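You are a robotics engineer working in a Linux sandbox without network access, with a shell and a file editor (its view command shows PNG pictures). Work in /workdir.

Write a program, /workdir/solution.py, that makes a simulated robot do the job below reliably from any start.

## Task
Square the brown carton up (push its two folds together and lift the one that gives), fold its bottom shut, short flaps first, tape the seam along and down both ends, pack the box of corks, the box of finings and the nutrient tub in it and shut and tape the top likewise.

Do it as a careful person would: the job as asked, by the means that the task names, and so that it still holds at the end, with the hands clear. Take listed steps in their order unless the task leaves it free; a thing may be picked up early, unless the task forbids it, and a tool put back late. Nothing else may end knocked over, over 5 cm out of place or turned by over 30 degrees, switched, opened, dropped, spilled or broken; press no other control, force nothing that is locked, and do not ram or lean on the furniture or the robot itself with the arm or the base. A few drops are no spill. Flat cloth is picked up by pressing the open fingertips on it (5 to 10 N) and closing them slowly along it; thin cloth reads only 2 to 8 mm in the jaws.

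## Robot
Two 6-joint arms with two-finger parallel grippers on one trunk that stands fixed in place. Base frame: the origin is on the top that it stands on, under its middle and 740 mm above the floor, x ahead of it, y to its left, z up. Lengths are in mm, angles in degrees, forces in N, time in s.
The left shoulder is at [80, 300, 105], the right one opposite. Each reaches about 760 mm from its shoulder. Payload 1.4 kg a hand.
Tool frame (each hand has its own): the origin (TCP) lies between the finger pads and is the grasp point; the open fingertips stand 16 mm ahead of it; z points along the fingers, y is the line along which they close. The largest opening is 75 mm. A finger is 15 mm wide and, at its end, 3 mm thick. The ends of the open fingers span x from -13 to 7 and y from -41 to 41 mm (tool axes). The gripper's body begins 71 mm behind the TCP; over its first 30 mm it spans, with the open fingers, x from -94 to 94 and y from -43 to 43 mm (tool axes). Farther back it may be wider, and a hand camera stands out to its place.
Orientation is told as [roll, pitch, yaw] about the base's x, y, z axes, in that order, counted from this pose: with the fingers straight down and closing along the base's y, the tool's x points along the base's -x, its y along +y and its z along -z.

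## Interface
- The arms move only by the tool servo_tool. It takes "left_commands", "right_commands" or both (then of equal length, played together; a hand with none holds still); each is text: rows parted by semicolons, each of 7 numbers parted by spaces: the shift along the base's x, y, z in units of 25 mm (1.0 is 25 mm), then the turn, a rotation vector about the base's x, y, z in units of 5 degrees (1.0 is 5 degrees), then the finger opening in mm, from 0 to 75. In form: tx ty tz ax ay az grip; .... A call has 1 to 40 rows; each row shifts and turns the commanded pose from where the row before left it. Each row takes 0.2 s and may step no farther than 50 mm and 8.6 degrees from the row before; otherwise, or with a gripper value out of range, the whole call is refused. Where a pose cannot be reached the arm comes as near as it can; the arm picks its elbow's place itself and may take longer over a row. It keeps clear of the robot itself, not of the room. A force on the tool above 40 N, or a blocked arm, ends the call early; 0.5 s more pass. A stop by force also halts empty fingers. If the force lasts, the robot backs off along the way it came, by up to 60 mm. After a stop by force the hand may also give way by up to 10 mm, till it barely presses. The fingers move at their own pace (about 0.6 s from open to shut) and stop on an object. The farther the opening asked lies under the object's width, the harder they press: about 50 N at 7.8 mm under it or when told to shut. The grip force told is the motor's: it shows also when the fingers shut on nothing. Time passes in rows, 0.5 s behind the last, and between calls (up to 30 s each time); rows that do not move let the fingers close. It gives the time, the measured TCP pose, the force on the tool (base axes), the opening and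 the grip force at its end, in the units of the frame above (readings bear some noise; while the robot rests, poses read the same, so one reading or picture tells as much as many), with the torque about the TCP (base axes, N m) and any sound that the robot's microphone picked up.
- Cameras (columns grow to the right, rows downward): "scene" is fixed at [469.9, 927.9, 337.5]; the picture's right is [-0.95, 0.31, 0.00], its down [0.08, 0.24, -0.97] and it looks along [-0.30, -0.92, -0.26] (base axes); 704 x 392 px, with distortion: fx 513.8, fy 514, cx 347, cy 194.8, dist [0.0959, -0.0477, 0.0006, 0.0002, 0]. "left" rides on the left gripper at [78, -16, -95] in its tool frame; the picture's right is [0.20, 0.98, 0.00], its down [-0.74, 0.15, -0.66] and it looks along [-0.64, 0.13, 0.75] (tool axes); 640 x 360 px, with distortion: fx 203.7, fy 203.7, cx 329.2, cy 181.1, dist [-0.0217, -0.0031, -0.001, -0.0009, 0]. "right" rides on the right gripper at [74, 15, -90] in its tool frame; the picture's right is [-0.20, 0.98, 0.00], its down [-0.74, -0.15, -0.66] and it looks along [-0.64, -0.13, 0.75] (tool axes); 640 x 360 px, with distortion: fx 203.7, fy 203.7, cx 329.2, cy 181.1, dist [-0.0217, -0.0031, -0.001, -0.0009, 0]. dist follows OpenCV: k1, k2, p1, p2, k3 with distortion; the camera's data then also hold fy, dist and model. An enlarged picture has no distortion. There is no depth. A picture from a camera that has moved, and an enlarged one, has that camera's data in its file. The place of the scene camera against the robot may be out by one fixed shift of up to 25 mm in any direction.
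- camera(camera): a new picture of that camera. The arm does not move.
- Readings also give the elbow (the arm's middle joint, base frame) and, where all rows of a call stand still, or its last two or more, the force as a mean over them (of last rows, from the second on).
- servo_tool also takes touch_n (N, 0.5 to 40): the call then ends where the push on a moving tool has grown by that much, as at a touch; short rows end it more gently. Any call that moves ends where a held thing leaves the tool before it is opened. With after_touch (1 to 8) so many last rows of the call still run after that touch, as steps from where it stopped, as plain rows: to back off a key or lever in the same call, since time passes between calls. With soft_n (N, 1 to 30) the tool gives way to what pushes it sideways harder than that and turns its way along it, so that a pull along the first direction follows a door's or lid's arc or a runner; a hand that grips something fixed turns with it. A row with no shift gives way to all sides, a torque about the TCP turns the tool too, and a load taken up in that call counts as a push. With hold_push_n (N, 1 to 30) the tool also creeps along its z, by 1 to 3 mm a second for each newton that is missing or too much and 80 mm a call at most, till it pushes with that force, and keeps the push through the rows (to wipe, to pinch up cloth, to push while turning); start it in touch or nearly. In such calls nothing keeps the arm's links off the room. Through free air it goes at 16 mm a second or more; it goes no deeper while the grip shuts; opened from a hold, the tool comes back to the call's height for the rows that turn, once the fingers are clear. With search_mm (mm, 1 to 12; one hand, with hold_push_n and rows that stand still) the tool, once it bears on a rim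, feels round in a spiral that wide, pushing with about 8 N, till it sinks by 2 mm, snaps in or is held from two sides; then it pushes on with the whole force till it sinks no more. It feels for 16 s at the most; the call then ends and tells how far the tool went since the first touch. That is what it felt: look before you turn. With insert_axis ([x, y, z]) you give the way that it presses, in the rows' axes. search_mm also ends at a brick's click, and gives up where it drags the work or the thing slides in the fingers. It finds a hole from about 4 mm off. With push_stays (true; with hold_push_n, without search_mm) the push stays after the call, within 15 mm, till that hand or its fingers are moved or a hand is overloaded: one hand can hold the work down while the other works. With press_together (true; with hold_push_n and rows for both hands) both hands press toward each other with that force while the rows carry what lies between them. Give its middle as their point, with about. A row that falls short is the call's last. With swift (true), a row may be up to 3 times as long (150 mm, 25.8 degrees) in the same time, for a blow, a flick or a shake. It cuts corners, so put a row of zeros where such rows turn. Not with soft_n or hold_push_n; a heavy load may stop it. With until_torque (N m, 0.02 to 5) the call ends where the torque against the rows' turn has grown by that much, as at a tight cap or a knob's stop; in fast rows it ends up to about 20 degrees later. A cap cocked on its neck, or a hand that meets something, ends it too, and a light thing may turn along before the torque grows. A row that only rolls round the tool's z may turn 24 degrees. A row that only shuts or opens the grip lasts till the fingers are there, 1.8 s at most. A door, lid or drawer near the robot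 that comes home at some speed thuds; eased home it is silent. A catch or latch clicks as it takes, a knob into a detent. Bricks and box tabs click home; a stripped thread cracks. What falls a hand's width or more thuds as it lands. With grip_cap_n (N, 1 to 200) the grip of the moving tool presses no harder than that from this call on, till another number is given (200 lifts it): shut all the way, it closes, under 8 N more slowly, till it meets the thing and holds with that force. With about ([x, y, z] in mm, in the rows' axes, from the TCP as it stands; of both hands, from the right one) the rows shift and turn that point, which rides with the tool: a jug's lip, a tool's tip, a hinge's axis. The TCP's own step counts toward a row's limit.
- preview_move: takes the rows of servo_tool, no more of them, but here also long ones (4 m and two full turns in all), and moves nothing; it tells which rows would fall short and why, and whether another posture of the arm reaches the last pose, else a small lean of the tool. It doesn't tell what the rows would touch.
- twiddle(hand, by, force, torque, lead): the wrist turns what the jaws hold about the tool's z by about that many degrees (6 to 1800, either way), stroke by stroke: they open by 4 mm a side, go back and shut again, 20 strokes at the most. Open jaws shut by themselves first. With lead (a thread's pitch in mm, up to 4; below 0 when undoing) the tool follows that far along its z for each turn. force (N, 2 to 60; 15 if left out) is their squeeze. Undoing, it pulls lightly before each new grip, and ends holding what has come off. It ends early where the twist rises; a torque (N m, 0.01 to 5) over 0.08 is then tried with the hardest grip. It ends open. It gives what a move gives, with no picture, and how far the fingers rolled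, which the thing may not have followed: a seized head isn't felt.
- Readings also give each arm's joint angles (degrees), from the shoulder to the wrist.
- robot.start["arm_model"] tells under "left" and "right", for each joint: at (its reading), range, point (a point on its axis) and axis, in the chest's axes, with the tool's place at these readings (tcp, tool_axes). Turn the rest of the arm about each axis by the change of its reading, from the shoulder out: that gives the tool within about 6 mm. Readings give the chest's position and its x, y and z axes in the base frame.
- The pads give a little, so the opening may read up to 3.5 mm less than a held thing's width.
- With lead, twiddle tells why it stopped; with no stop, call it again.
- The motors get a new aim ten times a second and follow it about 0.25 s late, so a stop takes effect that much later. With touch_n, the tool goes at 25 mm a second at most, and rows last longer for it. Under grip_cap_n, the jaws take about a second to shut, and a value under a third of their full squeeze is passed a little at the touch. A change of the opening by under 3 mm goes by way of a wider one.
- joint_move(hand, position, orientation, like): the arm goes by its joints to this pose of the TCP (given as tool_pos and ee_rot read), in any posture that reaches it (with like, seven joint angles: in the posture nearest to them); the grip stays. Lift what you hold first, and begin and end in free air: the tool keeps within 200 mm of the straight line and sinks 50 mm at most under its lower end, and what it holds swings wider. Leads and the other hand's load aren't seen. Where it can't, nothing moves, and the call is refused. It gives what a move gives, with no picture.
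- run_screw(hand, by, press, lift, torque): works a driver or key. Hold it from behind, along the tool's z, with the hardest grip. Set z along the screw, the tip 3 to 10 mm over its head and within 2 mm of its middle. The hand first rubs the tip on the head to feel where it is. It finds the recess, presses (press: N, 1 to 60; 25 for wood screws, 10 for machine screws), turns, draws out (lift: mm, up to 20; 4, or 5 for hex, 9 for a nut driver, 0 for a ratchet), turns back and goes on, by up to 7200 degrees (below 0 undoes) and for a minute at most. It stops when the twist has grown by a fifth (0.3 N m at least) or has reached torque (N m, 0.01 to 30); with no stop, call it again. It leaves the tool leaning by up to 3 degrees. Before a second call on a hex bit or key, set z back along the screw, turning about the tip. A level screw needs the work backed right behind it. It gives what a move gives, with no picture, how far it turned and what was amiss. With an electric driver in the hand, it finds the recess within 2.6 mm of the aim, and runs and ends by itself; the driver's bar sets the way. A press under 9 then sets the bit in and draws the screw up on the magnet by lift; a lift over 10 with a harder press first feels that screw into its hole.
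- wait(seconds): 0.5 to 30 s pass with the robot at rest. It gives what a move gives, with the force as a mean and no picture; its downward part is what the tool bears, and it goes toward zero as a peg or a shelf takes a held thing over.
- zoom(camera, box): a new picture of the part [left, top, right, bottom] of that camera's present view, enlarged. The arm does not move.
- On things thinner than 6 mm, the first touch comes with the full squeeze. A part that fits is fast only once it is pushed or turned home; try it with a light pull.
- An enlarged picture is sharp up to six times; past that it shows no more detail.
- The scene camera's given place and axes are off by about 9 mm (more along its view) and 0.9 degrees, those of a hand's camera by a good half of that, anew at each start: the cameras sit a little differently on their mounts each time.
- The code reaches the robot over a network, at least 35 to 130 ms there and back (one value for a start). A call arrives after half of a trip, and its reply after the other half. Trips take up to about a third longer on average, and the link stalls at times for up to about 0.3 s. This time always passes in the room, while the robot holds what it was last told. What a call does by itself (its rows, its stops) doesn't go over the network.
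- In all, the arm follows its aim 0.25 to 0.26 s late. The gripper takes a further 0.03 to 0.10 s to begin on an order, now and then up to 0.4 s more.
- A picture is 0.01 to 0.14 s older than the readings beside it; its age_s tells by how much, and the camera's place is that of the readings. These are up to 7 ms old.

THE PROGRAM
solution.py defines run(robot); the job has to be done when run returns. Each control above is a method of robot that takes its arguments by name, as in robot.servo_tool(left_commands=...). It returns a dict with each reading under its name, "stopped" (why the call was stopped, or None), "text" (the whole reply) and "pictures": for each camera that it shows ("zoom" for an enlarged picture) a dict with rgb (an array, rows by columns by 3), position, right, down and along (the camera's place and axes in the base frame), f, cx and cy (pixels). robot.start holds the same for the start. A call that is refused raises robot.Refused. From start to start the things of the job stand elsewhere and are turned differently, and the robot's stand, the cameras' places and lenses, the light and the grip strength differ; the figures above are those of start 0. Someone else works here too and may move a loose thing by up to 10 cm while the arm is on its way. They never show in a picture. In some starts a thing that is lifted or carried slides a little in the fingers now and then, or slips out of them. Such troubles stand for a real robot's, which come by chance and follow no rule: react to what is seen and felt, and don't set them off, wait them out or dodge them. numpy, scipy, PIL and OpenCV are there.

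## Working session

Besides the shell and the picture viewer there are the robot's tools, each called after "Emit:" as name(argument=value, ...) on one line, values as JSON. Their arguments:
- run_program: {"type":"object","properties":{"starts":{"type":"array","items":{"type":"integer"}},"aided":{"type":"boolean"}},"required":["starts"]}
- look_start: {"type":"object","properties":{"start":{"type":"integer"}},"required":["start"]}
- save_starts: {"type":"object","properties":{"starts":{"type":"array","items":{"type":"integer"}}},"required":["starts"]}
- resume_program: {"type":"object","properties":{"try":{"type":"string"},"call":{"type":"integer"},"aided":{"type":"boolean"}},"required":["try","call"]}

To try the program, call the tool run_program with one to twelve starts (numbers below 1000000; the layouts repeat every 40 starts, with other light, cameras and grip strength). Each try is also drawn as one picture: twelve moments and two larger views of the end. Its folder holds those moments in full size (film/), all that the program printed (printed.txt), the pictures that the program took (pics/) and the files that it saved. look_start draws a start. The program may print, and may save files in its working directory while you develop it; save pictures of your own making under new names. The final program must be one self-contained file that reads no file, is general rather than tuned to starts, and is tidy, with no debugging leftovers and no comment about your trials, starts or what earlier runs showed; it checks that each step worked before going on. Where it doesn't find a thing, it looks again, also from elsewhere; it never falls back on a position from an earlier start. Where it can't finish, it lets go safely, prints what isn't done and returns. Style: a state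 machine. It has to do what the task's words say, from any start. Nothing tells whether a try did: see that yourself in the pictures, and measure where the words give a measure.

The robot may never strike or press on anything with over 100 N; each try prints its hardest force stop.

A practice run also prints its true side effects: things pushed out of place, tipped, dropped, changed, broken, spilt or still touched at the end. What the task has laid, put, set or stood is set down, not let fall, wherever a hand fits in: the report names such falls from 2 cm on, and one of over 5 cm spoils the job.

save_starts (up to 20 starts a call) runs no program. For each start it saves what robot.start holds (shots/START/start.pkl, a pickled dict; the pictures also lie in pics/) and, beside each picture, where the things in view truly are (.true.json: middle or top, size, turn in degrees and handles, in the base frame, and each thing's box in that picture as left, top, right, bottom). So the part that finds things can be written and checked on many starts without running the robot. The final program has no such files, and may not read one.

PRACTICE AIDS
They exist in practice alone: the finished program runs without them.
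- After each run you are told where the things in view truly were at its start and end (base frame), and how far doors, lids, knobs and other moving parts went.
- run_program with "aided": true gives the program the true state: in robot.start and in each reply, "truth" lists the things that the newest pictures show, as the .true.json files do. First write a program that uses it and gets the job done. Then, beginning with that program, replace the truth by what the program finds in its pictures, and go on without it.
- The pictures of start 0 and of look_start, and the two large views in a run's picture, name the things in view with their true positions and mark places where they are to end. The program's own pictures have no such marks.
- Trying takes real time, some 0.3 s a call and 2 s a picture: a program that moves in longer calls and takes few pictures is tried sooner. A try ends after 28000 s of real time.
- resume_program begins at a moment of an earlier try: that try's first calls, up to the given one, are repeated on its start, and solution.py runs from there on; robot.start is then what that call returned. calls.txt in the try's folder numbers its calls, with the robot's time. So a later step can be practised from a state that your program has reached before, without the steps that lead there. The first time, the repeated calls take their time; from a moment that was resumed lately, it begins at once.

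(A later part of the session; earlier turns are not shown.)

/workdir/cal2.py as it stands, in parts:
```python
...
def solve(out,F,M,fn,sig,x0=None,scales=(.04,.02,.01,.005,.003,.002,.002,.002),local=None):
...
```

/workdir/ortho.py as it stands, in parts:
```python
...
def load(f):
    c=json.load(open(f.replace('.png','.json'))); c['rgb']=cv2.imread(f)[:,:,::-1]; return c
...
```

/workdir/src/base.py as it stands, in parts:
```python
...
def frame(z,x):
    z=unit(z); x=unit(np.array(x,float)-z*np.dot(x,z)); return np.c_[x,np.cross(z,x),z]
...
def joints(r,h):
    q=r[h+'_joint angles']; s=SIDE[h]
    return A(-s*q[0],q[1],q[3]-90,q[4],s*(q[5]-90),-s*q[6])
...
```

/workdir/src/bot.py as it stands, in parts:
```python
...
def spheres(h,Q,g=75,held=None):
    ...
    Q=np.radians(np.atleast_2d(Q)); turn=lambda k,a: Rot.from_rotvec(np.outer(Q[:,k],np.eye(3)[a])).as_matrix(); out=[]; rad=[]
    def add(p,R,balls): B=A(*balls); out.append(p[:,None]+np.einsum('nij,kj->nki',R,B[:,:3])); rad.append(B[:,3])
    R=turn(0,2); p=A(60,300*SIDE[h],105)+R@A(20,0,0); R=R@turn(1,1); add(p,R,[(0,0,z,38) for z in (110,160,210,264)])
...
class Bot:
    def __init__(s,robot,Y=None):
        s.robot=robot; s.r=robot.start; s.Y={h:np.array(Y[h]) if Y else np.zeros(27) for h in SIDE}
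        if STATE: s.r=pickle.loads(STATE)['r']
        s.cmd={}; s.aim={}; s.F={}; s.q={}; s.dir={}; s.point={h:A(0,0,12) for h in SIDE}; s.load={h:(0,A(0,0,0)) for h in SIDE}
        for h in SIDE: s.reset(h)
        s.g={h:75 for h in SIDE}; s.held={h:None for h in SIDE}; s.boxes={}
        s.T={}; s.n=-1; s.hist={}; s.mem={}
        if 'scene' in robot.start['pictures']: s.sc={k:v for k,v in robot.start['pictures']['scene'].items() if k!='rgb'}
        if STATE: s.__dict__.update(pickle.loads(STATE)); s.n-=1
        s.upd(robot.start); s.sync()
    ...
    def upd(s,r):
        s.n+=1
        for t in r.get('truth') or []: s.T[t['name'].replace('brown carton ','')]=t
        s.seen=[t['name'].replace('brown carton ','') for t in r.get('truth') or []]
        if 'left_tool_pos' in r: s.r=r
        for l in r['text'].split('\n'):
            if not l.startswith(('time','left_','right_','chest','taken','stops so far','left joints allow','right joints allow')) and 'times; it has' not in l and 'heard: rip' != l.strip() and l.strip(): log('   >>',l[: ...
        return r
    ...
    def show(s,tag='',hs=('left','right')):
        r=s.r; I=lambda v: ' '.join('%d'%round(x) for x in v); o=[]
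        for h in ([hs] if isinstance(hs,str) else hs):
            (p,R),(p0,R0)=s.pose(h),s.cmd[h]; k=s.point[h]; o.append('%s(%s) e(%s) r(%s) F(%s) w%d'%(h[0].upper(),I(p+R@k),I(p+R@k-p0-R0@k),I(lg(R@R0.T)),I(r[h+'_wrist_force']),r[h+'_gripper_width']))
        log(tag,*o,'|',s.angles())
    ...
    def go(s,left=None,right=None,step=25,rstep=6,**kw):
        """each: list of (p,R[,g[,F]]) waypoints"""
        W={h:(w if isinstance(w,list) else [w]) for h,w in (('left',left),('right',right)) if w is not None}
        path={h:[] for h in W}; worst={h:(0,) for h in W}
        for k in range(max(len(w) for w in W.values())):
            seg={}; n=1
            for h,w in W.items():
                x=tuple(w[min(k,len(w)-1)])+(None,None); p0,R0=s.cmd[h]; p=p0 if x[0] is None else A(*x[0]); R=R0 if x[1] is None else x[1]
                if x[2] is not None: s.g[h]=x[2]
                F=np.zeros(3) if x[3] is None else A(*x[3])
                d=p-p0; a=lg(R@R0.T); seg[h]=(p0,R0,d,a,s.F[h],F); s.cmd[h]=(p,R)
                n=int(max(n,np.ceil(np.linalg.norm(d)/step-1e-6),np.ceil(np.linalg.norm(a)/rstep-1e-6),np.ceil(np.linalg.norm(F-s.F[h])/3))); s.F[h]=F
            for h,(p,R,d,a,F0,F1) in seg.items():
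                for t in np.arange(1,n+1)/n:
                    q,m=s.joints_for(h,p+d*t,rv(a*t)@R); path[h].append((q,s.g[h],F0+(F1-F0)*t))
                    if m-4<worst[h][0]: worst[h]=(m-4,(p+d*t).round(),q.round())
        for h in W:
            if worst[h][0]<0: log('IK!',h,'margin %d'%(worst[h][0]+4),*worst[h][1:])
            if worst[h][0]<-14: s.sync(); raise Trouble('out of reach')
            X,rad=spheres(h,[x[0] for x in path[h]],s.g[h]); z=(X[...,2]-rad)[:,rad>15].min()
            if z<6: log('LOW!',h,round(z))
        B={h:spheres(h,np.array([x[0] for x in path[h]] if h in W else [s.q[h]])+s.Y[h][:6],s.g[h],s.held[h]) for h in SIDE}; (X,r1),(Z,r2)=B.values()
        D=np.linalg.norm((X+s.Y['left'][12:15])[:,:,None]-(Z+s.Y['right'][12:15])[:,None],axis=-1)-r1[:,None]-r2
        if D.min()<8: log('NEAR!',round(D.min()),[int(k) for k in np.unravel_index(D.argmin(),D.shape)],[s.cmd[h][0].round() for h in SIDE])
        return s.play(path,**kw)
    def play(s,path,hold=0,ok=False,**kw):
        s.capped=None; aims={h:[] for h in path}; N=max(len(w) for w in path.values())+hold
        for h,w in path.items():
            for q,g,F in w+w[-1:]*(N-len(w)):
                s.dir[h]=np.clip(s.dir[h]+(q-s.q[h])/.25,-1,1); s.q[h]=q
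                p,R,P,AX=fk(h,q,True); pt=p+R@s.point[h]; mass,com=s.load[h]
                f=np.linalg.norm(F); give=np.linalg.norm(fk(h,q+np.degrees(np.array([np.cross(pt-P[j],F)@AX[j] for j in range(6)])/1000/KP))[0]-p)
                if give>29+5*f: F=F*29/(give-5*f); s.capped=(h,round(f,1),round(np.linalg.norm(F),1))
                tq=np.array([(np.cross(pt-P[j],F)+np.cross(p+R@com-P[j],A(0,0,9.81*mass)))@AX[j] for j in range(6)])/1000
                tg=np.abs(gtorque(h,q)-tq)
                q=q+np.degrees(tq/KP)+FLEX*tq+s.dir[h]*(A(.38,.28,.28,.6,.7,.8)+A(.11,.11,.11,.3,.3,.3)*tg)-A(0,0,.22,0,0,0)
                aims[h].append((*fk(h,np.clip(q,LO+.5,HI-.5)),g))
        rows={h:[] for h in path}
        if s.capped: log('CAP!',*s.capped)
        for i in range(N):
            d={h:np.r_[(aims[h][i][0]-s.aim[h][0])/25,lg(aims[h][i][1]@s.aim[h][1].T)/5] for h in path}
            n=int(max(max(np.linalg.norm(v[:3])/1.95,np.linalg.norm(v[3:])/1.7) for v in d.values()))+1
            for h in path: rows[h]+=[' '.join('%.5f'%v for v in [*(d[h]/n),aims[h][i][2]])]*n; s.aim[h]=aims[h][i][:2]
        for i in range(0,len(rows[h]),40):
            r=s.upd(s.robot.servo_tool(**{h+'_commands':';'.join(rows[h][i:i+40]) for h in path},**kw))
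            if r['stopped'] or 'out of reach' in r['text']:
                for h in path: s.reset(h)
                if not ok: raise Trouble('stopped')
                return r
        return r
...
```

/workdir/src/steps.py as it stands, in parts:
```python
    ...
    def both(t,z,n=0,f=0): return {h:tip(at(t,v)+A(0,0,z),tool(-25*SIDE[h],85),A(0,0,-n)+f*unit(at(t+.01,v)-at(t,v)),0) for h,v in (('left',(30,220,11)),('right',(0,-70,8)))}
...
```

View /workdir/pics/a.png

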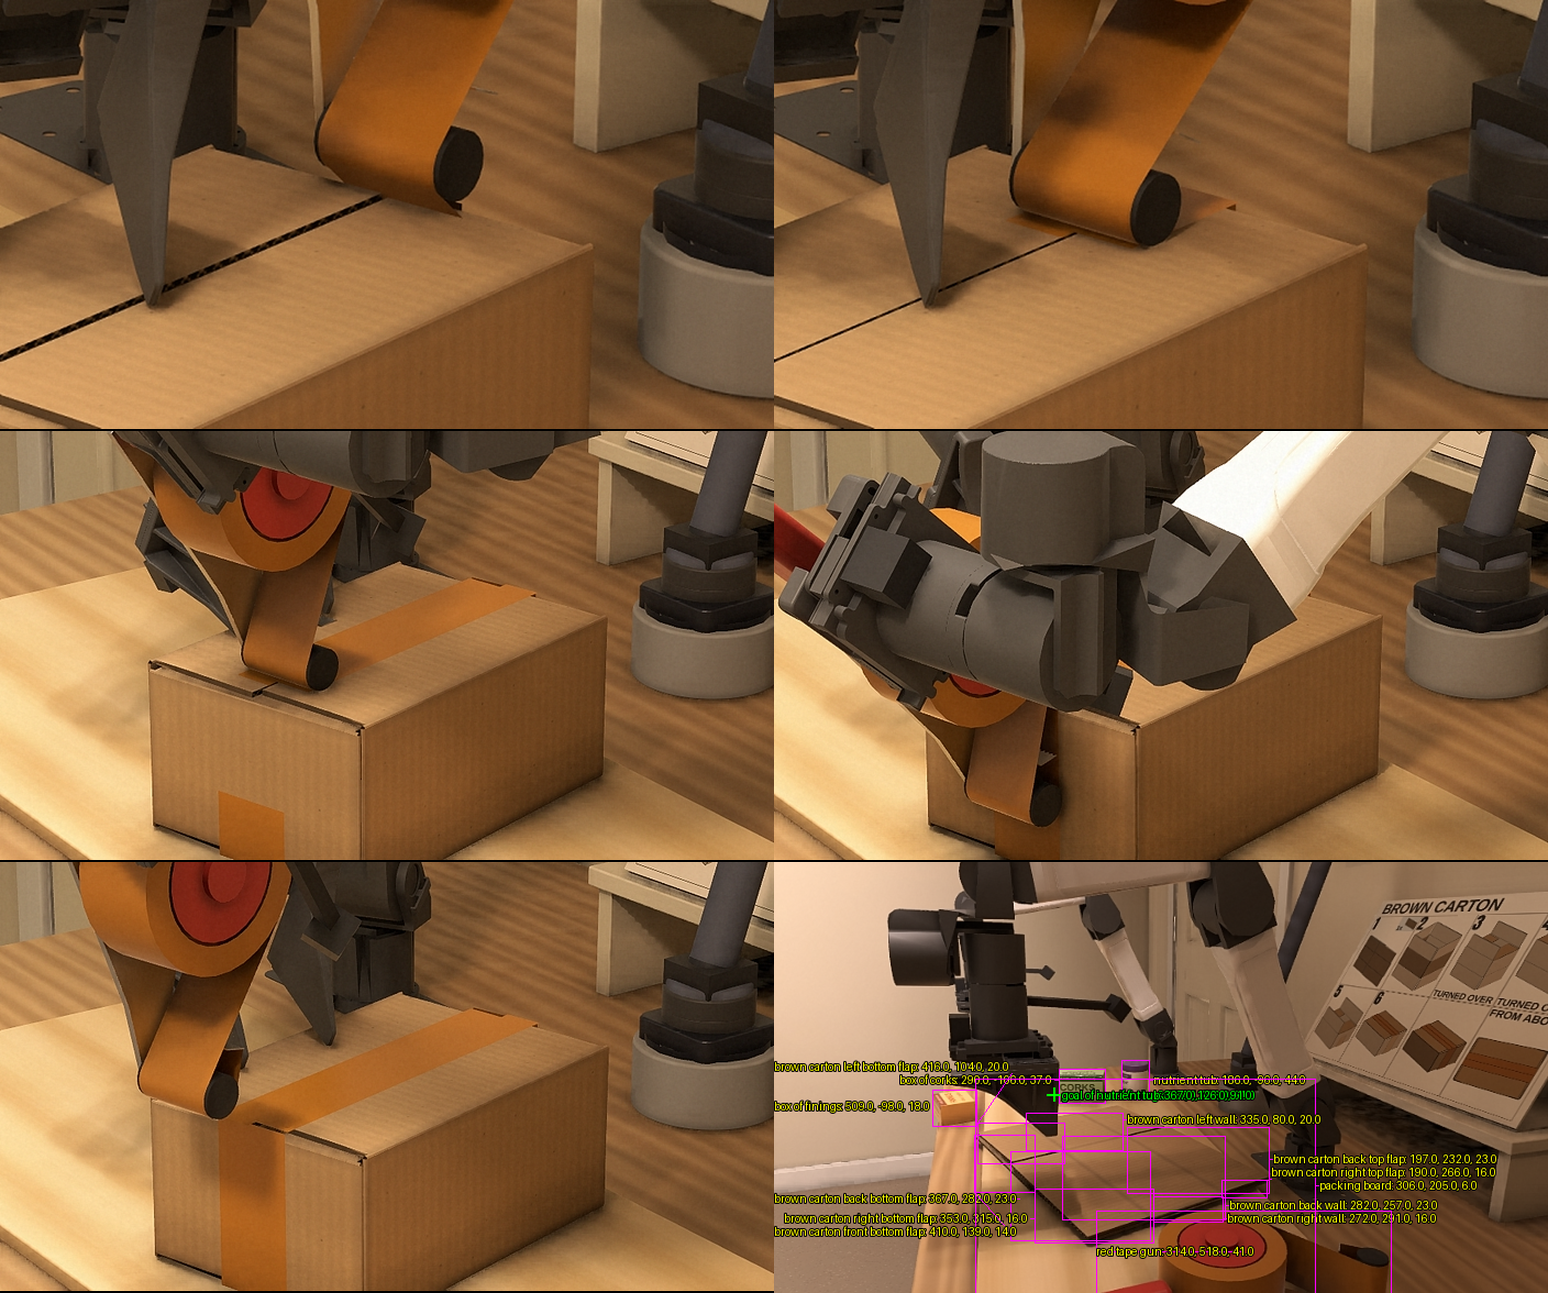

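```bash
mkdir -p /workdir/p && cd /workdir
cat > p/1_geometry.py <<'E'
"""Erects a flat carton, tapes its bottom, packs three things into it and tapes its top.

Lengths are in mm, angles in degrees and forces in N, all in the robot's base frame.
"""
import itertools
from collections import namedtuple

import cv2
import numpy as np
from scipy import sparse
from scipy.spatial.transform import Rotation

# --------------------------------------------------------------------------------------------
# Geometry
# --------------------------------------------------------------------------------------------

norm = np.linalg.norm


class Trouble(Exception):
    """A step did not go as planned."""


def vec(*values):
    return np.array(values, float)


def unit(v):
    return v / norm(v, axis=-1, keepdims=True)


def cos(angle):
    return np.cos(np.radians(angle))


def sin(angle):
    return np.sin(np.radians(angle))


def wrap(angle, period=360):
    return (angle + period / 2) % period - period / 2


def bearing(v):
    return np.degrees(np.arctan2(v[1], v[0]))


def rot(turn):
    """Matrix of a rotation vector."""
    return Rotation.from_rotvec(np.radians(turn)).as_matrix()


def turn_of(R):
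    """Rotation vector of a matrix."""
    return np.degrees(Rotation.from_matrix(R).as_rotvec())


def rot_x(a):
    return vec((1, 0, 0), (0, cos(a), -sin(a)), (0, sin(a), cos(a)))


def rot_y(a):
    return vec((cos(a), 0, sin(a)), (0, 1, 0), (-sin(a), 0, cos(a)))


def rot_z(a):
    return vec((cos(a), -sin(a), 0), (sin(a), cos(a), 0), (0, 0, 1))


ZERO = vec(0, 0, 0)
UP = vec(0, 0, 1)
TOOL_AHEAD = rot_y(90)
FINGERTIP = vec(0, 0, 15)

# A goal for a hand: TCP, tool axes, finger opening and the force that the hand is to exert.
# A place, axes or opening of None stay as they are.
Goal = namedtuple('Goal', 'p R grip force', defaults=(None, None, None, ZERO))


def tool(heading, pitch, roll=0):
    """Tool axes with the fingers along a heading, pitched down and rolled about themselves."""
    return rot_z(heading) @ rot_y(pitch) @ rot_x(roll) @ TOOL_AHEAD


def tip(p, R, grip=None, force=ZERO):
    """The goal that puts the fingertips at p."""
    return Goal(p - R @ FINGERTIP, R, grip, force)


class Frame:
    """A level frame. Calling it turns its coordinates into those of the base."""

    def __init__(self, origin, yaw):
        self.origin, self.yaw, self.R = vec(*origin), yaw, rot_z(yaw)

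    def __call__(self, x, y, z):
        return self.origin + self.R @ vec(x, y, z)

    def along(self, x, y, z):
        return self.R @ vec(x, y, z)

    def local(self, points):
        return (points - self.origin) @ self.R

    def toward(self, other, share):
        return Frame(self.origin + (other.origin - self.origin) * share,
                     self.yaw + wrap(other.yaw - self.yaw) * share)

    def near(self, other, distance, angle):
        return (norm((other.origin - self.origin)[:2]) < distance
                and abs(wrap(other.yaw - self.yaw)) < angle)


class Box(namedtuple('Box', 'centre size R')):
    """A cuboid, for the shape of a thing or for room that the arms keep out of."""

    def distance(self, points):
        d = np.abs((points - self.centre) @ self.R) - self.size / 2
        return norm(np.maximum(d, 0), axis=-1) + np.minimum(d.max(-1), 0)

    def points(self, count=2):
        grid = vec(*itertools.product(np.linspace(-.5, .5, count), repeat=3))
        return self.centre + grid * self.size @ self.R.T


E
cat > p/2_arms.py <<'E'
# --------------------------------------------------------------------------------------------
# The arms
# --------------------------------------------------------------------------------------------

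JOINT_MIN = vec(-148, -88, -75, -88, -88, -118)
JOINT_MAX = vec(148, 118, 85, 88, 88, 118)
STIFFNESS = vec(80, 80, 80, 10, 10, 10)        # N m per radian
FLEX = vec(0, .04, .07, .15, .2, 0)            # unread give, degrees per N m
PLAY = vec(0, .04, .03, .05, .18, 0)           # unread backlash, degrees
FRICTION = vec(.38, .28, .28, .6, .7, .8)      # lag behind the command, degrees
LOAD_FRICTION = vec(.11, .11, .11, .3, .3, .3)  # further lag, degrees per N m
SAG = vec(0, 0, .22, 0, 0, 0)
LEVER = vec(7, 7, 6, 5.8, 5.8, 5.8)            # rough travel of the hand, mm per degree
CAMERA_MOUNT = {'left': (vec(78, -16, -95.5), rot([-34.38, -28.08, 74.67])),
                'right': (vec(78, 16, -95), rot([-29.48, -36.15, 96.78]))}
PAD = vec(0, 0, 12)

# The errors of one arm's model, as they lie in one vector.
OFFSETS, CAMERA_SHIFT, CAMERA_TURN = slice(0, 6), slice(6, 9), slice(9, 12)
BASE_SHIFT, MORE_FLEX, MORE_PLAY, ERRORS = slice(12, 15), slice(15, 21), slice(21, 27), 27

BOARD_TOP = 12
FURNITURE = [Box(vec(0, 0, BOARD_TOP - 500), vec(4000, 4000, 1000), np.eye(3)),
             Box(vec(-650, 0, 0), vec(1000, 4000, 4000), np.eye(3)),
             Box(vec(0, 0, 20), vec(96, 96, 40), np.eye(3)),
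             Box(vec(0, 0, 50), vec(70, 70, 100), np.eye(3)),
             Box(vec(-15, 0, 400), vec(70, 44, 1000), np.eye(3))]


class Arm:
    """Kinematics of one soft arm, and what it has been told so far."""

    def __init__(self, name, reading):
        self.name = name
        self.side = 1 if name == 'left' else -1
        self.shoulder = vec(60, 300 * self.side, 105)
        self.errors = np.zeros(ERRORS)
        self.grip = 75
        self.let_go()
        self.read(reading)
        self.restart()

    def let_go(self):
        self.contact = PAD          # where the hand's force acts, in the tool frame
        self.mass, self.mass_centre = 0, ZERO
        self.held = []              # balls that cover what the hand carries

    def read(self, reading):
        q = reading[self.name + '_joint angles']
        self.measured = vec(-self.side * q[0], q[1], q[3] - 90, q[4],
                            self.side * (q[5] - 90), -self.side * q[6])
        self.width = reading[self.name + '_gripper_width']

    def restart(self):
        """Takes the place where the arm rests for the place where it is meant to be."""
        self.q = self.measured
        self.p, self.R = self.pose()
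        self.aim = self.chain(self.q)[:2]
        self.force = ZERO
        self.drift = np.zeros(6)    # the way that each joint has moved last

    def chain(self, q):
        """TCP, tool axes, and a point and an axis of each joint, by the nominal model."""
        p, R, points, axes = self.shoulder, np.eye(3), [], []
        links = ((0, 0, 0), (20, 0, 0), (0, 0, 264), (245, 0, 60), (74, 0, 0), (0, 0, 0))
        for angle, link, axis in zip(q, links, (2, 1, 1, 1, 2, 0)):
            p = p + R @ link
            R = R @ (rot_x, rot_y, rot_z)[axis](angle)
            points.append(p)
            axes.append(R[:, axis])
        return p + R @ (166.3, 0, -44), R @ TOOL_AHEAD, np.array(points), np.array(axes)

    def inverse(self, p, R):
        wrist = p - R @ (44, 0, 166.3) - self.shoulder
        swing = bearing(wrist)
        M = rot_z(-swing) @ R
        pitch = np.arctan2(-M[2, 2], M[0, 2])
        out = np.hypot(wrist[0], wrist[1]) - 20 - 74 * np.cos(pitch)
        up = wrist[2] + 74 * np.sin(pitch)
        upper, fore = 264, np.hypot(245, 60)
        bend = np.arccos(np.clip((out**2 + up**2 - upper**2 - fore**2) / (2 * upper * fore), -1, 1))
        lift = np.arctan2(out, up) - np.arctan2(fore * np.sin(bend), upper + fore * np.cos(bend))
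        elbow = bend - np.arctan2(245, 60)
        return np.r_[swing, np.degrees([lift, elbow, pitch - lift - elbow,
                                        np.arcsin(np.clip(M[1, 2], -1, 1)),
                                        np.arctan2(M[1, 0], M[1, 1])])]

    def weight_torque(self, q):
        """Torque on each joint that bears the arm's own weight, N m."""
        _, R, P, axes = self.chain(q)
        centres = vec((P[1] + P[2]) / 2, (P[2] + P[3]) / 2, .25 * P[3] + .75 * P[4] + 45 * axes[4],
                      P[4] + 5 * R[:, 2], P[4] + 75 * R[:, 2])
        beyond = np.arange(1, 6) >= np.arange(6)[:, None]
        moment = np.einsum('jm,jmk->jk', beyond * vec(1.47, .98, .47, .4, .75), centres - P[:, None])
        return .00981 * (moment[:, 0] * axes[:, 1] - moment[:, 1] * axes[:, 0])

    def unread(self, q, errors):
        """How far the joints truly stand from their readings."""
        torque = self.weight_torque(q)
        return (errors[OFFSETS] + (FLEX + errors[MORE_FLEX]) * torque
                + (PLAY + errors[MORE_PLAY]) * np.tanh(torque / .1))

    def pose(self, q=None, errors=None):
        """True TCP and tool axes at some joint readings, by default the present ones."""
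        q = self.measured if q is None else q
        errors = self.errors if errors is None else errors
        p, R = self.chain(q + self.unread(q, errors))[:2]
        return p + errors[BASE_SHIFT], R

    def where(self, point=FINGERTIP):
        p, R = self.pose()
        return p + R @ point

    def mount(self, errors=None):
        errors = self.errors if errors is None else errors
        p, R = CAMERA_MOUNT[self.name]
        return p + errors[CAMERA_SHIFT], rot(errors[CAMERA_TURN]) @ R

    def camera_pose(self, q=None, errors=None):
        (p, R), (place, axes) = self.pose(q, errors), self.mount(errors)
        return p + R @ place, R @ axes

    def joints_for(self, p, R):
        """Joint readings for a true pose, and their least distance from a limit."""
        q = self.inverse(p - self.errors[BASE_SHIFT], R)
        q = q - self.unread(q, self.errors)
        return q, min((q - JOINT_MIN).min(), (JOINT_MAX - q).min())

    def leaning(self, place, R, point=ZERO, grip=None, force=ZERO):
        """The goal with a point of the tool at a place, leant outward as far as reach demands."""
        axis = unit(np.cross(place - self.shoulder, UP))
        for angle in range(0, 60, 2):
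            leant = rot(angle * axis) @ R
            if self.joints_for(place - leant @ point, leant)[1] > 6:
                break
        return Goal(place - leant @ point, leant, grip, force)

    def aim_for(self, q, force):
        """The pose to command so that the soft joints get to q and exert a force there."""
        self.drift = np.clip(self.drift + (q - self.q) / .25, -1, 1)
        self.q = q
        p, R, points, axes = self.chain(q)

        def torque_of(point, push):
            return (np.cross(p + R @ point - points, push) * axes).sum(1) / 1000

        # The robot takes itself for blocked where its command lies too far beyond the hand.
        pushing = torque_of(self.contact, force)
        give = norm(self.chain(q + np.degrees(pushing / STIFFNESS))[0] - p)
        pushing *= 29 / max(29, give - 5 * norm(force))
        torque = pushing + torque_of(self.mass_centre, 9.81 * self.mass * UP)
        lag = FRICTION + LOAD_FRICTION * np.abs(self.weight_torque(q) - torque)
        q = q + np.degrees(torque / STIFFNESS) + FLEX * torque + self.drift * lag - SAG
        return self.chain(np.clip(q, JOINT_MIN + .5, JOINT_MAX - .5))[:2]

    def balls(self, Q):
        """Centres (postures x balls x 3) and radii of balls that cover the arm and its load."""
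        Q = np.atleast_2d(Q) + self.errors[OFFSETS]
        centres, radii = [], []

        def turn(joint, axis):
            return rot(np.outer(Q[:, joint], np.eye(3)[axis]))

        def cover(balls):
            balls = vec(*balls)
            centres.append(p[:, None] + np.einsum('nij,kj->nki', R, balls[:, :3]))
            radii.append(balls[:, 3])

        R = turn(0, 2)
        p, R = self.shoulder + self.errors[BASE_SHIFT] + R @ (20, 0, 0), R @ turn(1, 1)
        cover([(0, 0, z, 38) for z in (110, 160, 210, 264)])
        p, R = p + R @ (0, 0, 264), R @ turn(2, 1)
        cover([(x, 0, 60, 36) for x in (45, 95, 145, 195, 245)])
        p, R = p + R @ (245, 0, 60), R @ turn(3, 1)
        cover([(74, 0, 60, 42), (35, 0, 35, 35)])
        p, R = p + R @ (74, 0, 0), R @ turn(4, 2) @ turn(5, 0)
        cover([(x, 0, 0, 34) for x in (-10, 30, 65)])
        p, R = p + R @ (166.3, 0, -44), R @ TOOL_AHEAD
        jaw, slide, stalk = self.grip / 2, 25 + .375 * self.grip, -16 * self.side
        finger = ((0, jaw, 10, 6), (-4, jaw + 2, -3, 7), (-16, jaw + 2, -6, 7), (-4, jaw + 5, -17, 10),
                  (-26, jaw + 5, -18, 10), (-10, jaw + 10, -35, 17), (-40, jaw + 10, -35, 17),
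                  (-75, jaw + 12, -50, 18), (-10, slide, -62, 20), (-45, slide, -62, 20),
                  (-76, slide, -62, 20))
        cover([(x, side * y, z, r) for side in (1, -1) for x, y, z, r in finger]
              + [(-10, 0, -65, 20), (-76, 0, -65, 20), (88, stalk, -105, 19),
                 (55, stalk, -108, 10), (25, stalk, -108, 10)] + self.held)
        return np.concatenate(centres, 1), np.concatenate(radii)


class Body:
    """Moves both arms: along given ways, with forces, or round what is in the room."""

    def __init__(self, robot):
        self.robot = robot
        self.left, self.right = self.arms = Arm('left', robot.start), Arm('right', robot.start)
        self.obstacles = {}
        self.heard = ''

    def other(self, arm):
        return self.right if arm is self.left else self.left

    def call(self, control, **arguments):
        try:
            reply = getattr(self.robot, control)(**arguments)
        except self.robot.Refused as refusal:
            raise Trouble(f'{control} was refused: {refusal}') from refusal
        if 'left_tool_pos' in reply:
            for arm in self.arms:
                arm.read(reply)
        self.heard = ' '.join(line for line in reply['text'].split('\n') if 'heard' in line)
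        return reply

    def wait(self, seconds):
        self.call('wait', seconds=seconds)

    def play(self, paths, hold=0, **options):
        """Runs the arms through lists of (joints, opening, force), one row for each."""
        count = max(len(path) for path in paths.values()) + hold
        rows = {arm: [] for arm in paths}
        for i in range(count):
            steps = {}
            for arm, path in paths.items():
                q, grip, force = path[min(i, len(path) - 1)]
                (p0, R0), (p, R) = arm.aim, arm.aim_for(q, force)
                steps[arm] = (p - p0) / 25, turn_of(R @ R0.T) / 5, grip
                arm.aim = p, R
            parts = 1 + int(max(max(norm(s) / 1.95, norm(t) / 1.7) for s, t, _ in steps.values()))
            for arm, (shift, turn, grip) in steps.items():
                row = ' '.join(f'{v:.5f}' for v in (*shift / parts, *turn / parts, grip))
                rows[arm] += [row] * parts
        for i in range(0, max(map(len, rows.values())), 40):
            commands = {arm.name + '_commands': ';'.join(rows[arm][i:i + 40]) for arm in paths}
            reply = self.call('servo_tool', **commands, **options)
            if reply['stopped'] or 'out of reach' in reply['text']:
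                for arm in self.arms:
                    arm.restart()
                raise Trouble(f"a move ended early ({reply['stopped'] or 'out of reach'})")

    def go(self, left=None, right=None, step=25, turn_step=6, **options):
        """Takes each hand straight through its goal or list of goals, both in time together."""
        ways = {arm: way if isinstance(way, list) else [way]
                for arm, way in zip(self.arms, (left, right)) if way is not None}
        paths = {arm: [] for arm in ways}
        last = {arm: Goal(arm.p, arm.R, arm.grip, arm.force) for arm in ways}
        for k in range(max(map(len, ways.values()))):
            legs, count = {}, 1
            for arm, way in ways.items():
                a = last[arm]
                b = last[arm] = Goal(*(old if new is None else new
                                       for old, new in zip(a, way[min(k, len(way) - 1)])))
                legs[arm] = a, b, turn_of(b.R @ a.R.T)
                count = max(count, norm(b.p - a.p) / step, norm(legs[arm][2]) / turn_step,
                            norm(b.force - a.force) / 3)
            for arm, (a, b, turn) in legs.items():
                for t in np.linspace(0, 1, int(count + 1.999))[1:]:
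                    q, margin = arm.joints_for(a.p + (b.p - a.p) * t, rot(turn * t) @ a.R)
                    if margin < -10:
                        raise Trouble(f'the {arm.name} hand cannot reach {b.p.round()}')
                    paths[arm].append((q, b.grip, a.force + (b.force - a.force) * t))
        for arm, goal in last.items():
            arm.p, arm.R, arm.grip, arm.force = goal
        self.play(paths, **options)

    def go_both(self, pairs, **options):
        self.go([left for left, _ in pairs], [right for _, right in pairs], **options)

    def go_one(self, arm, way, **options):
        self.go(**{arm.name: way}, **options)

    def clearance(self, arm, Q, ignore=(), table=True):
        """For each posture, the least gap between the arm and anything else."""
        X, radii = arm.balls(Q)
        Z, other_radii = self.other(arm).balls(self.other(arm).q)
        boxes = FURNITURE[0 if table else 1:] + [
            box for name, box in self.obstacles.items() if name not in ignore]
        gap = np.min([box.distance(X) for box in boxes], 0)
        gap = np.minimum(gap, (norm(X[:, :, None] - Z[0], axis=-1) - other_radii).min(-1) - 15)
        hand, upper_arm = X[:, 11:], X[:, None, :4]
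        mounting = Box(arm.shoulder - 45 * UP, vec(100, 90, 170), np.eye(3))
        own = np.minimum(mounting.distance(hand), norm(hand[:, :, None] - upper_arm, axis=-1).min(-1) - 38)
        gap[:, 11:] = np.minimum(gap[:, 11:], own + 5)
        return (gap - radii).min(1)

    def route(self, arm, end):
        """Postures between which the joints can run straight without meeting anything."""
        start = arm.q
        at_start, at_end = self.clearance(arm, [start, end]) - 3

        def span(a, b):
            return norm((a - b) * LEVER, axis=-1)

        def free(a, b):
            Q = np.linspace(a, b, int(span(a, b) / 18) + 2)
            needed = np.minimum(at_start + .1 * span(Q, start), at_end + .1 * span(Q, end))
            return (self.clearance(arm, Q) > np.minimum(22, needed)).all()

        if free(start, end):
            return [start, end]
        chance = np.random.default_rng(0)
        stops = (start + (end - start) * chance.uniform(0, 1, (400, 1)).round(1)
                 + chance.normal(0, 1, (400, 6)) * chance.uniform(3, 35, (400, 1)))
        stops = np.clip(stops, (-100, -50, -65, -80, -75, -110), (100, 99, 77, 80, 75, 110))
        stops = stops[self.clearance(arm, stops) > 22]
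        firsts, lasts = [], []
        for stop in stops[np.argsort(span(stops, start) + span(stops, end))][:150]:
            is_first, is_last = free(start, stop), free(stop, end)
            if is_first and is_last:
                return [start, stop, end]
            firsts += [stop] * int(is_first)
            lasts += [stop] * int(is_last)
            for a, b in ([(stop, b) for b in lasts[:6] if is_first]
                         + [(a, stop) for a in firsts[:6] if is_last]):
                if free(a, b):
                    return [start, a, b, end]
        raise Trouble(f'there is no free way for the {arm.name} arm')

    def move(self, arm, goal, speed=1):
        """Takes a hand through free air to a goal, round whatever is in its way."""
        end, margin = arm.joints_for(goal.p, goal.R)
        if margin < -5:
            raise Trouble(f'the {arm.name} hand cannot reach {goal.p.round()}')
        arm.grip = arm.grip if goal.grip is None else goal.grip
        stops, path = self.route(arm, end), []
        for a, b in zip(stops, stops[1:]):
            path += list(np.linspace(a, b, int(norm((b - a) * LEVER) / 45 / speed) + 2)[1:])
        arm.p, arm.R, arm.force = goal.p, goal.R, ZERO
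        self.play({arm: [(q, arm.grip, ZERO) for q in path]})

    def picture(self, arm):
        return View(self.call('camera', camera=arm.name)['pictures'][arm.name], arm, self.other(arm))

    def face(self, arm, eye, target):
        """Brings a hand's camera to or near a place, with a target in the free part of its view."""
        arm.grip = arm.grip if arm.held else 75
        place, axes = arm.mount()
        options = []
        for shift in [ZERO, *np.random.default_rng(0).normal(0, 35, (14, 3))]:
            sight = unit(target - eye - shift)
            for roll in range(0, 360, 15):
                R = tool(bearing(sight), -np.degrees(np.arcsin(sight[2])), roll) @ rot_x(-14) @ axes.T
                goal = Goal(eye + shift - R @ place, R)
                q, margin = arm.joints_for(goal.p, R)
                if margin > 5 and abs(q[4]) < 75:
                    options.append((norm(shift) + .06 * norm((q - arm.q) * LEVER), q, goal))
        for _, q, goal in sorted(options, key=lambda option: option[0]):
            if self.clearance(arm, q)[0] > 25:
                return self.move(arm, goal)
        raise Trouble(f'the {arm.name} camera cannot be brought to {eye.round()}')

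    def look(self, arm, eye, target):
        self.face(arm, eye, target)
        self.wait(.5)
        return self.picture(arm)


E
cat > p/3_cameras.py <<'E'
# --------------------------------------------------------------------------------------------
# The hand cameras, and the calibration of the arms from their pictures
# --------------------------------------------------------------------------------------------

OPEN_TIPS = vec((5, -38.5, 13.8), (5, 38.5, 13.8))


class View:
    """A picture of a hand camera, with the place that it was taken from."""

    def __init__(self, picture, arm, other):
        self.rgb = np.ascontiguousarray(picture['rgb'], np.uint8)
        self.focal = vec(picture['f'], picture.get('fy', picture['f']))
        self.middle = vec(picture['cx'], picture['cy'])
        self.distortion = vec(*picture.get('dist', np.zeros(5)))
        self.hand, self.q, self.opening = arm.name, arm.measured, arm.width
        self.other_arm = other.balls(other.measured)
        self.place(arm)

    def place(self, arm):
        """Works out where the camera was, and which pixels show the robot itself."""
        self.eye, self.R = arm.camera_pose(self.q)
        place, axes = arm.mount()
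        robot = np.zeros(self.rgb.shape[:2], np.uint8)
        jaw, slide = self.opening / 2, 45 + .375 * self.opening
        finger = vec(*[(x, jaw + y, z) for x, thick, z in (
            (7, 3, 15), (-7, 3, 15), (7, 24, -36), (-55, 24, -33), (7, 24, -52), (-55, 24, -52))
            for y in (0, thick)])
        palm = Box(vec(-43, 0, -64), vec(100, 2 * slide, 32), np.eye(3)).points(4)
        for part in (finger, finger * (1, -1, 1), palm):
            outline = self.lens((part - place) @ axes).astype(np.int32)
            cv2.fillConvexPoly(robot, cv2.convexHull(outline), 1)
        centres, radii = self.other_arm
        around = unit(Box(ZERO, vec(1, 1, 1), np.eye(3)).points(4))
        for centre, radius in zip(centres[0], radii):
            ball = (centre + radius * around - self.eye) @ self.R
            if unit(ball)[:, 2].min() > .3:
                cv2.fillConvexPoly(robot, cv2.convexHull(self.lens(ball).astype(np.int32)), 1)
        self.clear = cv2.dilate(robot, np.ones((9, 9), np.uint8)) == 0

    def lens(self, points):
        """Pixels of points in the camera's own frame."""
        depth = np.maximum(points[..., 2], 1e-3)
        x, y = points[..., 0] / depth, points[..., 1] / depth
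        k1, k2, p1, p2, k3 = self.distortion
        r = np.minimum(x * x + y * y, 4)
        scale = 1 + r * (k1 + r * (k2 + r * k3)) + np.clip(2 * p1 * y + 2 * p2 * x, -.1, .1)
        return np.stack([x * scale + p2 * r, y * scale + p1 * r], -1) * self.focal + self.middle

    def project(self, points):
        return self.lens((points - self.eye) @ self.R)

    def rays(self, pixels):
        """Directions of pixels in the camera's own frame."""
        K = vec((self.focal[0], 0, self.middle[0]), (0, self.focal[1], self.middle[1]), (0, 0, 1))
        flat = cv2.undistortPointsIter(np.array(pixels, float).reshape(-1, 1, 2), K, self.distortion,
                                       None, None, (cv2.TERM_CRITERIA_COUNT, 20, 0)).reshape(-1, 2)
        return unit(np.c_[flat, np.ones(len(flat))])


def tip_pixels(arm, view, errors):
    place, axes = arm.mount(errors)
    return view.lens((OPEN_TIPS - place) @ axes)


def find_tips(arm, views):
    """Pixels of the two open fingertips: the top of what stays dark in all pictures."""
    steady = np.percentile([view.rgb[..., 0] for view in views], 75, axis=0).astype(np.float32)
    tips = []
    for u, v in tip_pixels(arm, views[0], np.zeros(ERRORS)).astype(int):
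        patch = cv2.resize(steady[v - 35:v + 40, u - 40:u + 40], None, fx=4, fy=4,
                           interpolation=cv2.INTER_CUBIC)
        dark = patch < np.percentile(patch, (3, 60)).mean()
        _, labels, stats, _ = cv2.connectedComponentsWithStats(dark.astype(np.uint8))
        rows, columns = np.nonzero(labels == 1 + stats[1:, cv2.CC_STAT_AREA].argmax())
        top = vec(columns[rows < rows.min() + 8].mean(), rows.min())
        tips.append((u - 40, v - 35) + (top + .5) / 4 - .5)
    return np.array(tips)


def off_plane(u, v, baseline):
    """By how much, in radians, two rays fail to lie in one plane with their baseline."""
    return (np.cross(u, v) * baseline).sum(1) / np.sqrt(
        (np.cross(baseline, u)**2).sum(1) + (np.cross(baseline, v)**2).sum(1))


def match_features(views):
    """Rows of (view, other view, ray in the one, ray in the other) for spots seen in both."""
    sift = cv2.SIFT_create(1500, contrastThreshold=.015, enable_precise_upscale=True)
    features, matches = {}, []
    for i, view in enumerate(views):
        mask = cv2.erode(view.clear.astype(np.uint8), np.ones((21, 21), np.uint8))
        spots, looks = sift.detectAndCompute(cv2.cvtColor(view.rgb, cv2.COLOR_RGB2GRAY), mask)
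        if len(spots) > 2:
            features[i] = view.rays([s.pt for s in spots]), np.sqrt(looks / looks.sum(1, keepdims=True))
    for i, j in itertools.combinations(features, 2):
        unlike = np.sqrt(np.maximum(0, 2 - 2 * features[i][1] @ features[j][1].T))
        nearest = unlike.argmin(1)
        best, second = np.partition(unlike, 1, axis=1)[:, :2].T
        sure = (best < np.minimum(.4, .75 * second)) & (unlike.argmin(0)[nearest] == np.arange(len(best)))
        here, there = features[i][0][sure], features[j][0][nearest[sure]]
        u, v, baseline = here @ views[i].R.T, there @ views[j].R.T, unit(views[j].eye - views[i].eye)
        likely = (np.abs(off_plane(u, v, baseline)) < .2) & (u @ baseline > v @ baseline - .15)
        matches.append(np.c_[np.full((len(u), 2), (i, j)), here, there][likely])
    return np.vstack(matches)


def calibrate(arms, views):
    """Fits the errors of both arms' models so that all pictures agree. Tells if they do."""
    spread = np.r_[.5, .4, .5, 3, 3, 4, 4, 4, 4, .4, .4, .3, 30, 30, 30,
                   1e-4, .02, .05, .1, .15, 1e-4, 1e-4, .03, .03, .05, .08, 1e-4]
    owner = np.array([int(view.hand == arms[1].name) for view in views])
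    own_views = [[view for view in views if view.hand == arm.name] for arm in arms]
    tips = [find_tips(arm, seen) for arm, seen in zip(arms, own_views)]
    matches = match_features(views)
    first, second = matches[:, :2].astype(int).T
    nudges = np.eye(ERRORS) * 1e-3

    def prior(k, errors):
        """The errors are small, the tips are where they are seen, and at home the TCP reads true."""
        arm = arms[k]
        home = vec(-8 * arm.side, 22, -10, 78, 0, 0)
        return np.r_[errors / spread, 2 * (tip_pixels(arm, own_views[k][0], errors) - tips[k]).ravel(),
                     (arm.pose(home, errors)[0] - arm.chain(home)[0] - (2, 0, -1)) / (3, 3, 1.5)]

    errors = np.zeros((2, ERRORS))
    for tolerance in (.06, .03, .015, .008, .004, .003, .002, .002):
        poses = [arms[k].camera_pose(view.q, errors[k]) for k, view in zip(owner, views)]
        eyes, axes = map(np.array, zip(*poses))
        pose_slope = np.zeros((len(views), 6, 2, ERRORS))
        for (i, k), (n, nudge) in itertools.product(enumerate(owner), enumerate(nudges)):
            p, R = arms[k].camera_pose(views[i].q, errors[k] + nudge)
            pose_slope[i, :, k, n] = np.r_[p - eyes[i], np.radians(turn_of(R @ axes[i].T))] / 1e-3
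        u = np.einsum('nij,nj->ni', axes[first], matches[:, 2:5])
        v = np.einsum('nij,nj->ni', axes[second], matches[:, 5:8])
        baseline = eyes[second] - eyes[first]
        miss = off_plane(u, v, baseline)
        slope = np.zeros((len(miss), len(views), 6))
        rows = np.arange(len(miss))
        for n, d in enumerate(np.eye(3) * 1e-5):
            slope[rows, second, n] = (off_plane(u, v, baseline + d) - miss) / 1e-5
            slope[rows, first, n] = -slope[rows, second, n]
            slope[rows, first, n + 3] = (off_plane(u + np.cross(d, u), v, baseline) - miss) / 1e-5
            slope[rows, second, n + 3] = (off_plane(u, v + np.cross(d, v), baseline) - miss) / 1e-5
        slope = slope.reshape(len(miss), -1) @ pose_slope.reshape(-1, 2 * ERRORS)
        stiffness, pull = np.zeros((2, ERRORS, 2, ERRORS)), np.zeros((2, ERRORS))
        for k in (0, 1):
            doubt = prior(k, errors[k])
            J = np.array([prior(k, errors[k] + nudge) - doubt for nudge in nudges]) / 1e-3
            stiffness[k, :, k], pull[k] = J @ J.T, J @ doubt
        change = np.zeros(2 * ERRORS)
        for _ in range(5):
            weight = (min(2.5 * tolerance, .02) * (1 + ((miss + slope @ change) / tolerance)**2))**-2
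            change = -np.linalg.solve(slope.T * weight @ slope + stiffness.reshape(2 * ERRORS, -1),
                                      slope.T @ (weight * miss) + pull.ravel())
        errors = errors + change.reshape(2, ERRORS)
    for arm, fitted, seen in zip(arms, errors, own_views):
        arm.errors = fitted
        arm.p, arm.R = arm.pose(arm.q)
        for view in seen:
            view.place(arm)
    agreeing = np.bincount(owner[first] + owner[second], np.abs(miss) < .004, 3)
    return agreeing.min() > 100


E
sed -i '/^from scipy import sparse/d' p/1_geometry.py
cat > t.py <<'E'
import pickle,time,glob
for f in sorted(glob.glob('p/[123]*.py')): exec(open(f).read())
np.set_printoptions(precision=1,suppress=True,linewidth=200)
st=pickle.load(open('shots/11/start.pkl','rb'))
class R: start=st
b=Body(R)
o,T,sc=pickle.load(open('runs/009_start11/cal.pkl','rb')); V=[]
for h,q,_,_,c in o[::2]:
    a=getattr(b,h); a.measured=q; b.other(a).measured=vec(40,0,0,60,0,0) if h=='right' else b.right.q; V.append(View(c,a,b.other(a)))
t=time.time(); print(calibrate(b.arms,V),time.time()-t); print(b.left.errors[:15],b.right.errors[:15],sep='\n')
ims=[np.where(v.clear[...,None],v.rgb,v.rgb//2+vec(0,80,0).astype(np.uint8)) for v in V[::5]]
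cv2.imwrite('pics/a.png',np.vstack([np.hstack(ims[:2]),np.hstack(ims[2:4]),np.hstack(ims[4:6])])[...,::-1])
E
python3 t.py
```

```text
True 3.467315673828125
[  0.3  -0.1   0.1  -4.9  -1.3  -0.5   5.2  -2.8   0.4  -0.1   0.3  -0.  -14.4   4.3   5.6]
[-0.  -0.2  0.2  1.7 -1.8  2.2  3.3  1.1 -4.6  0.2 -0.1 -0.  10.4  5.4  1.8]
```

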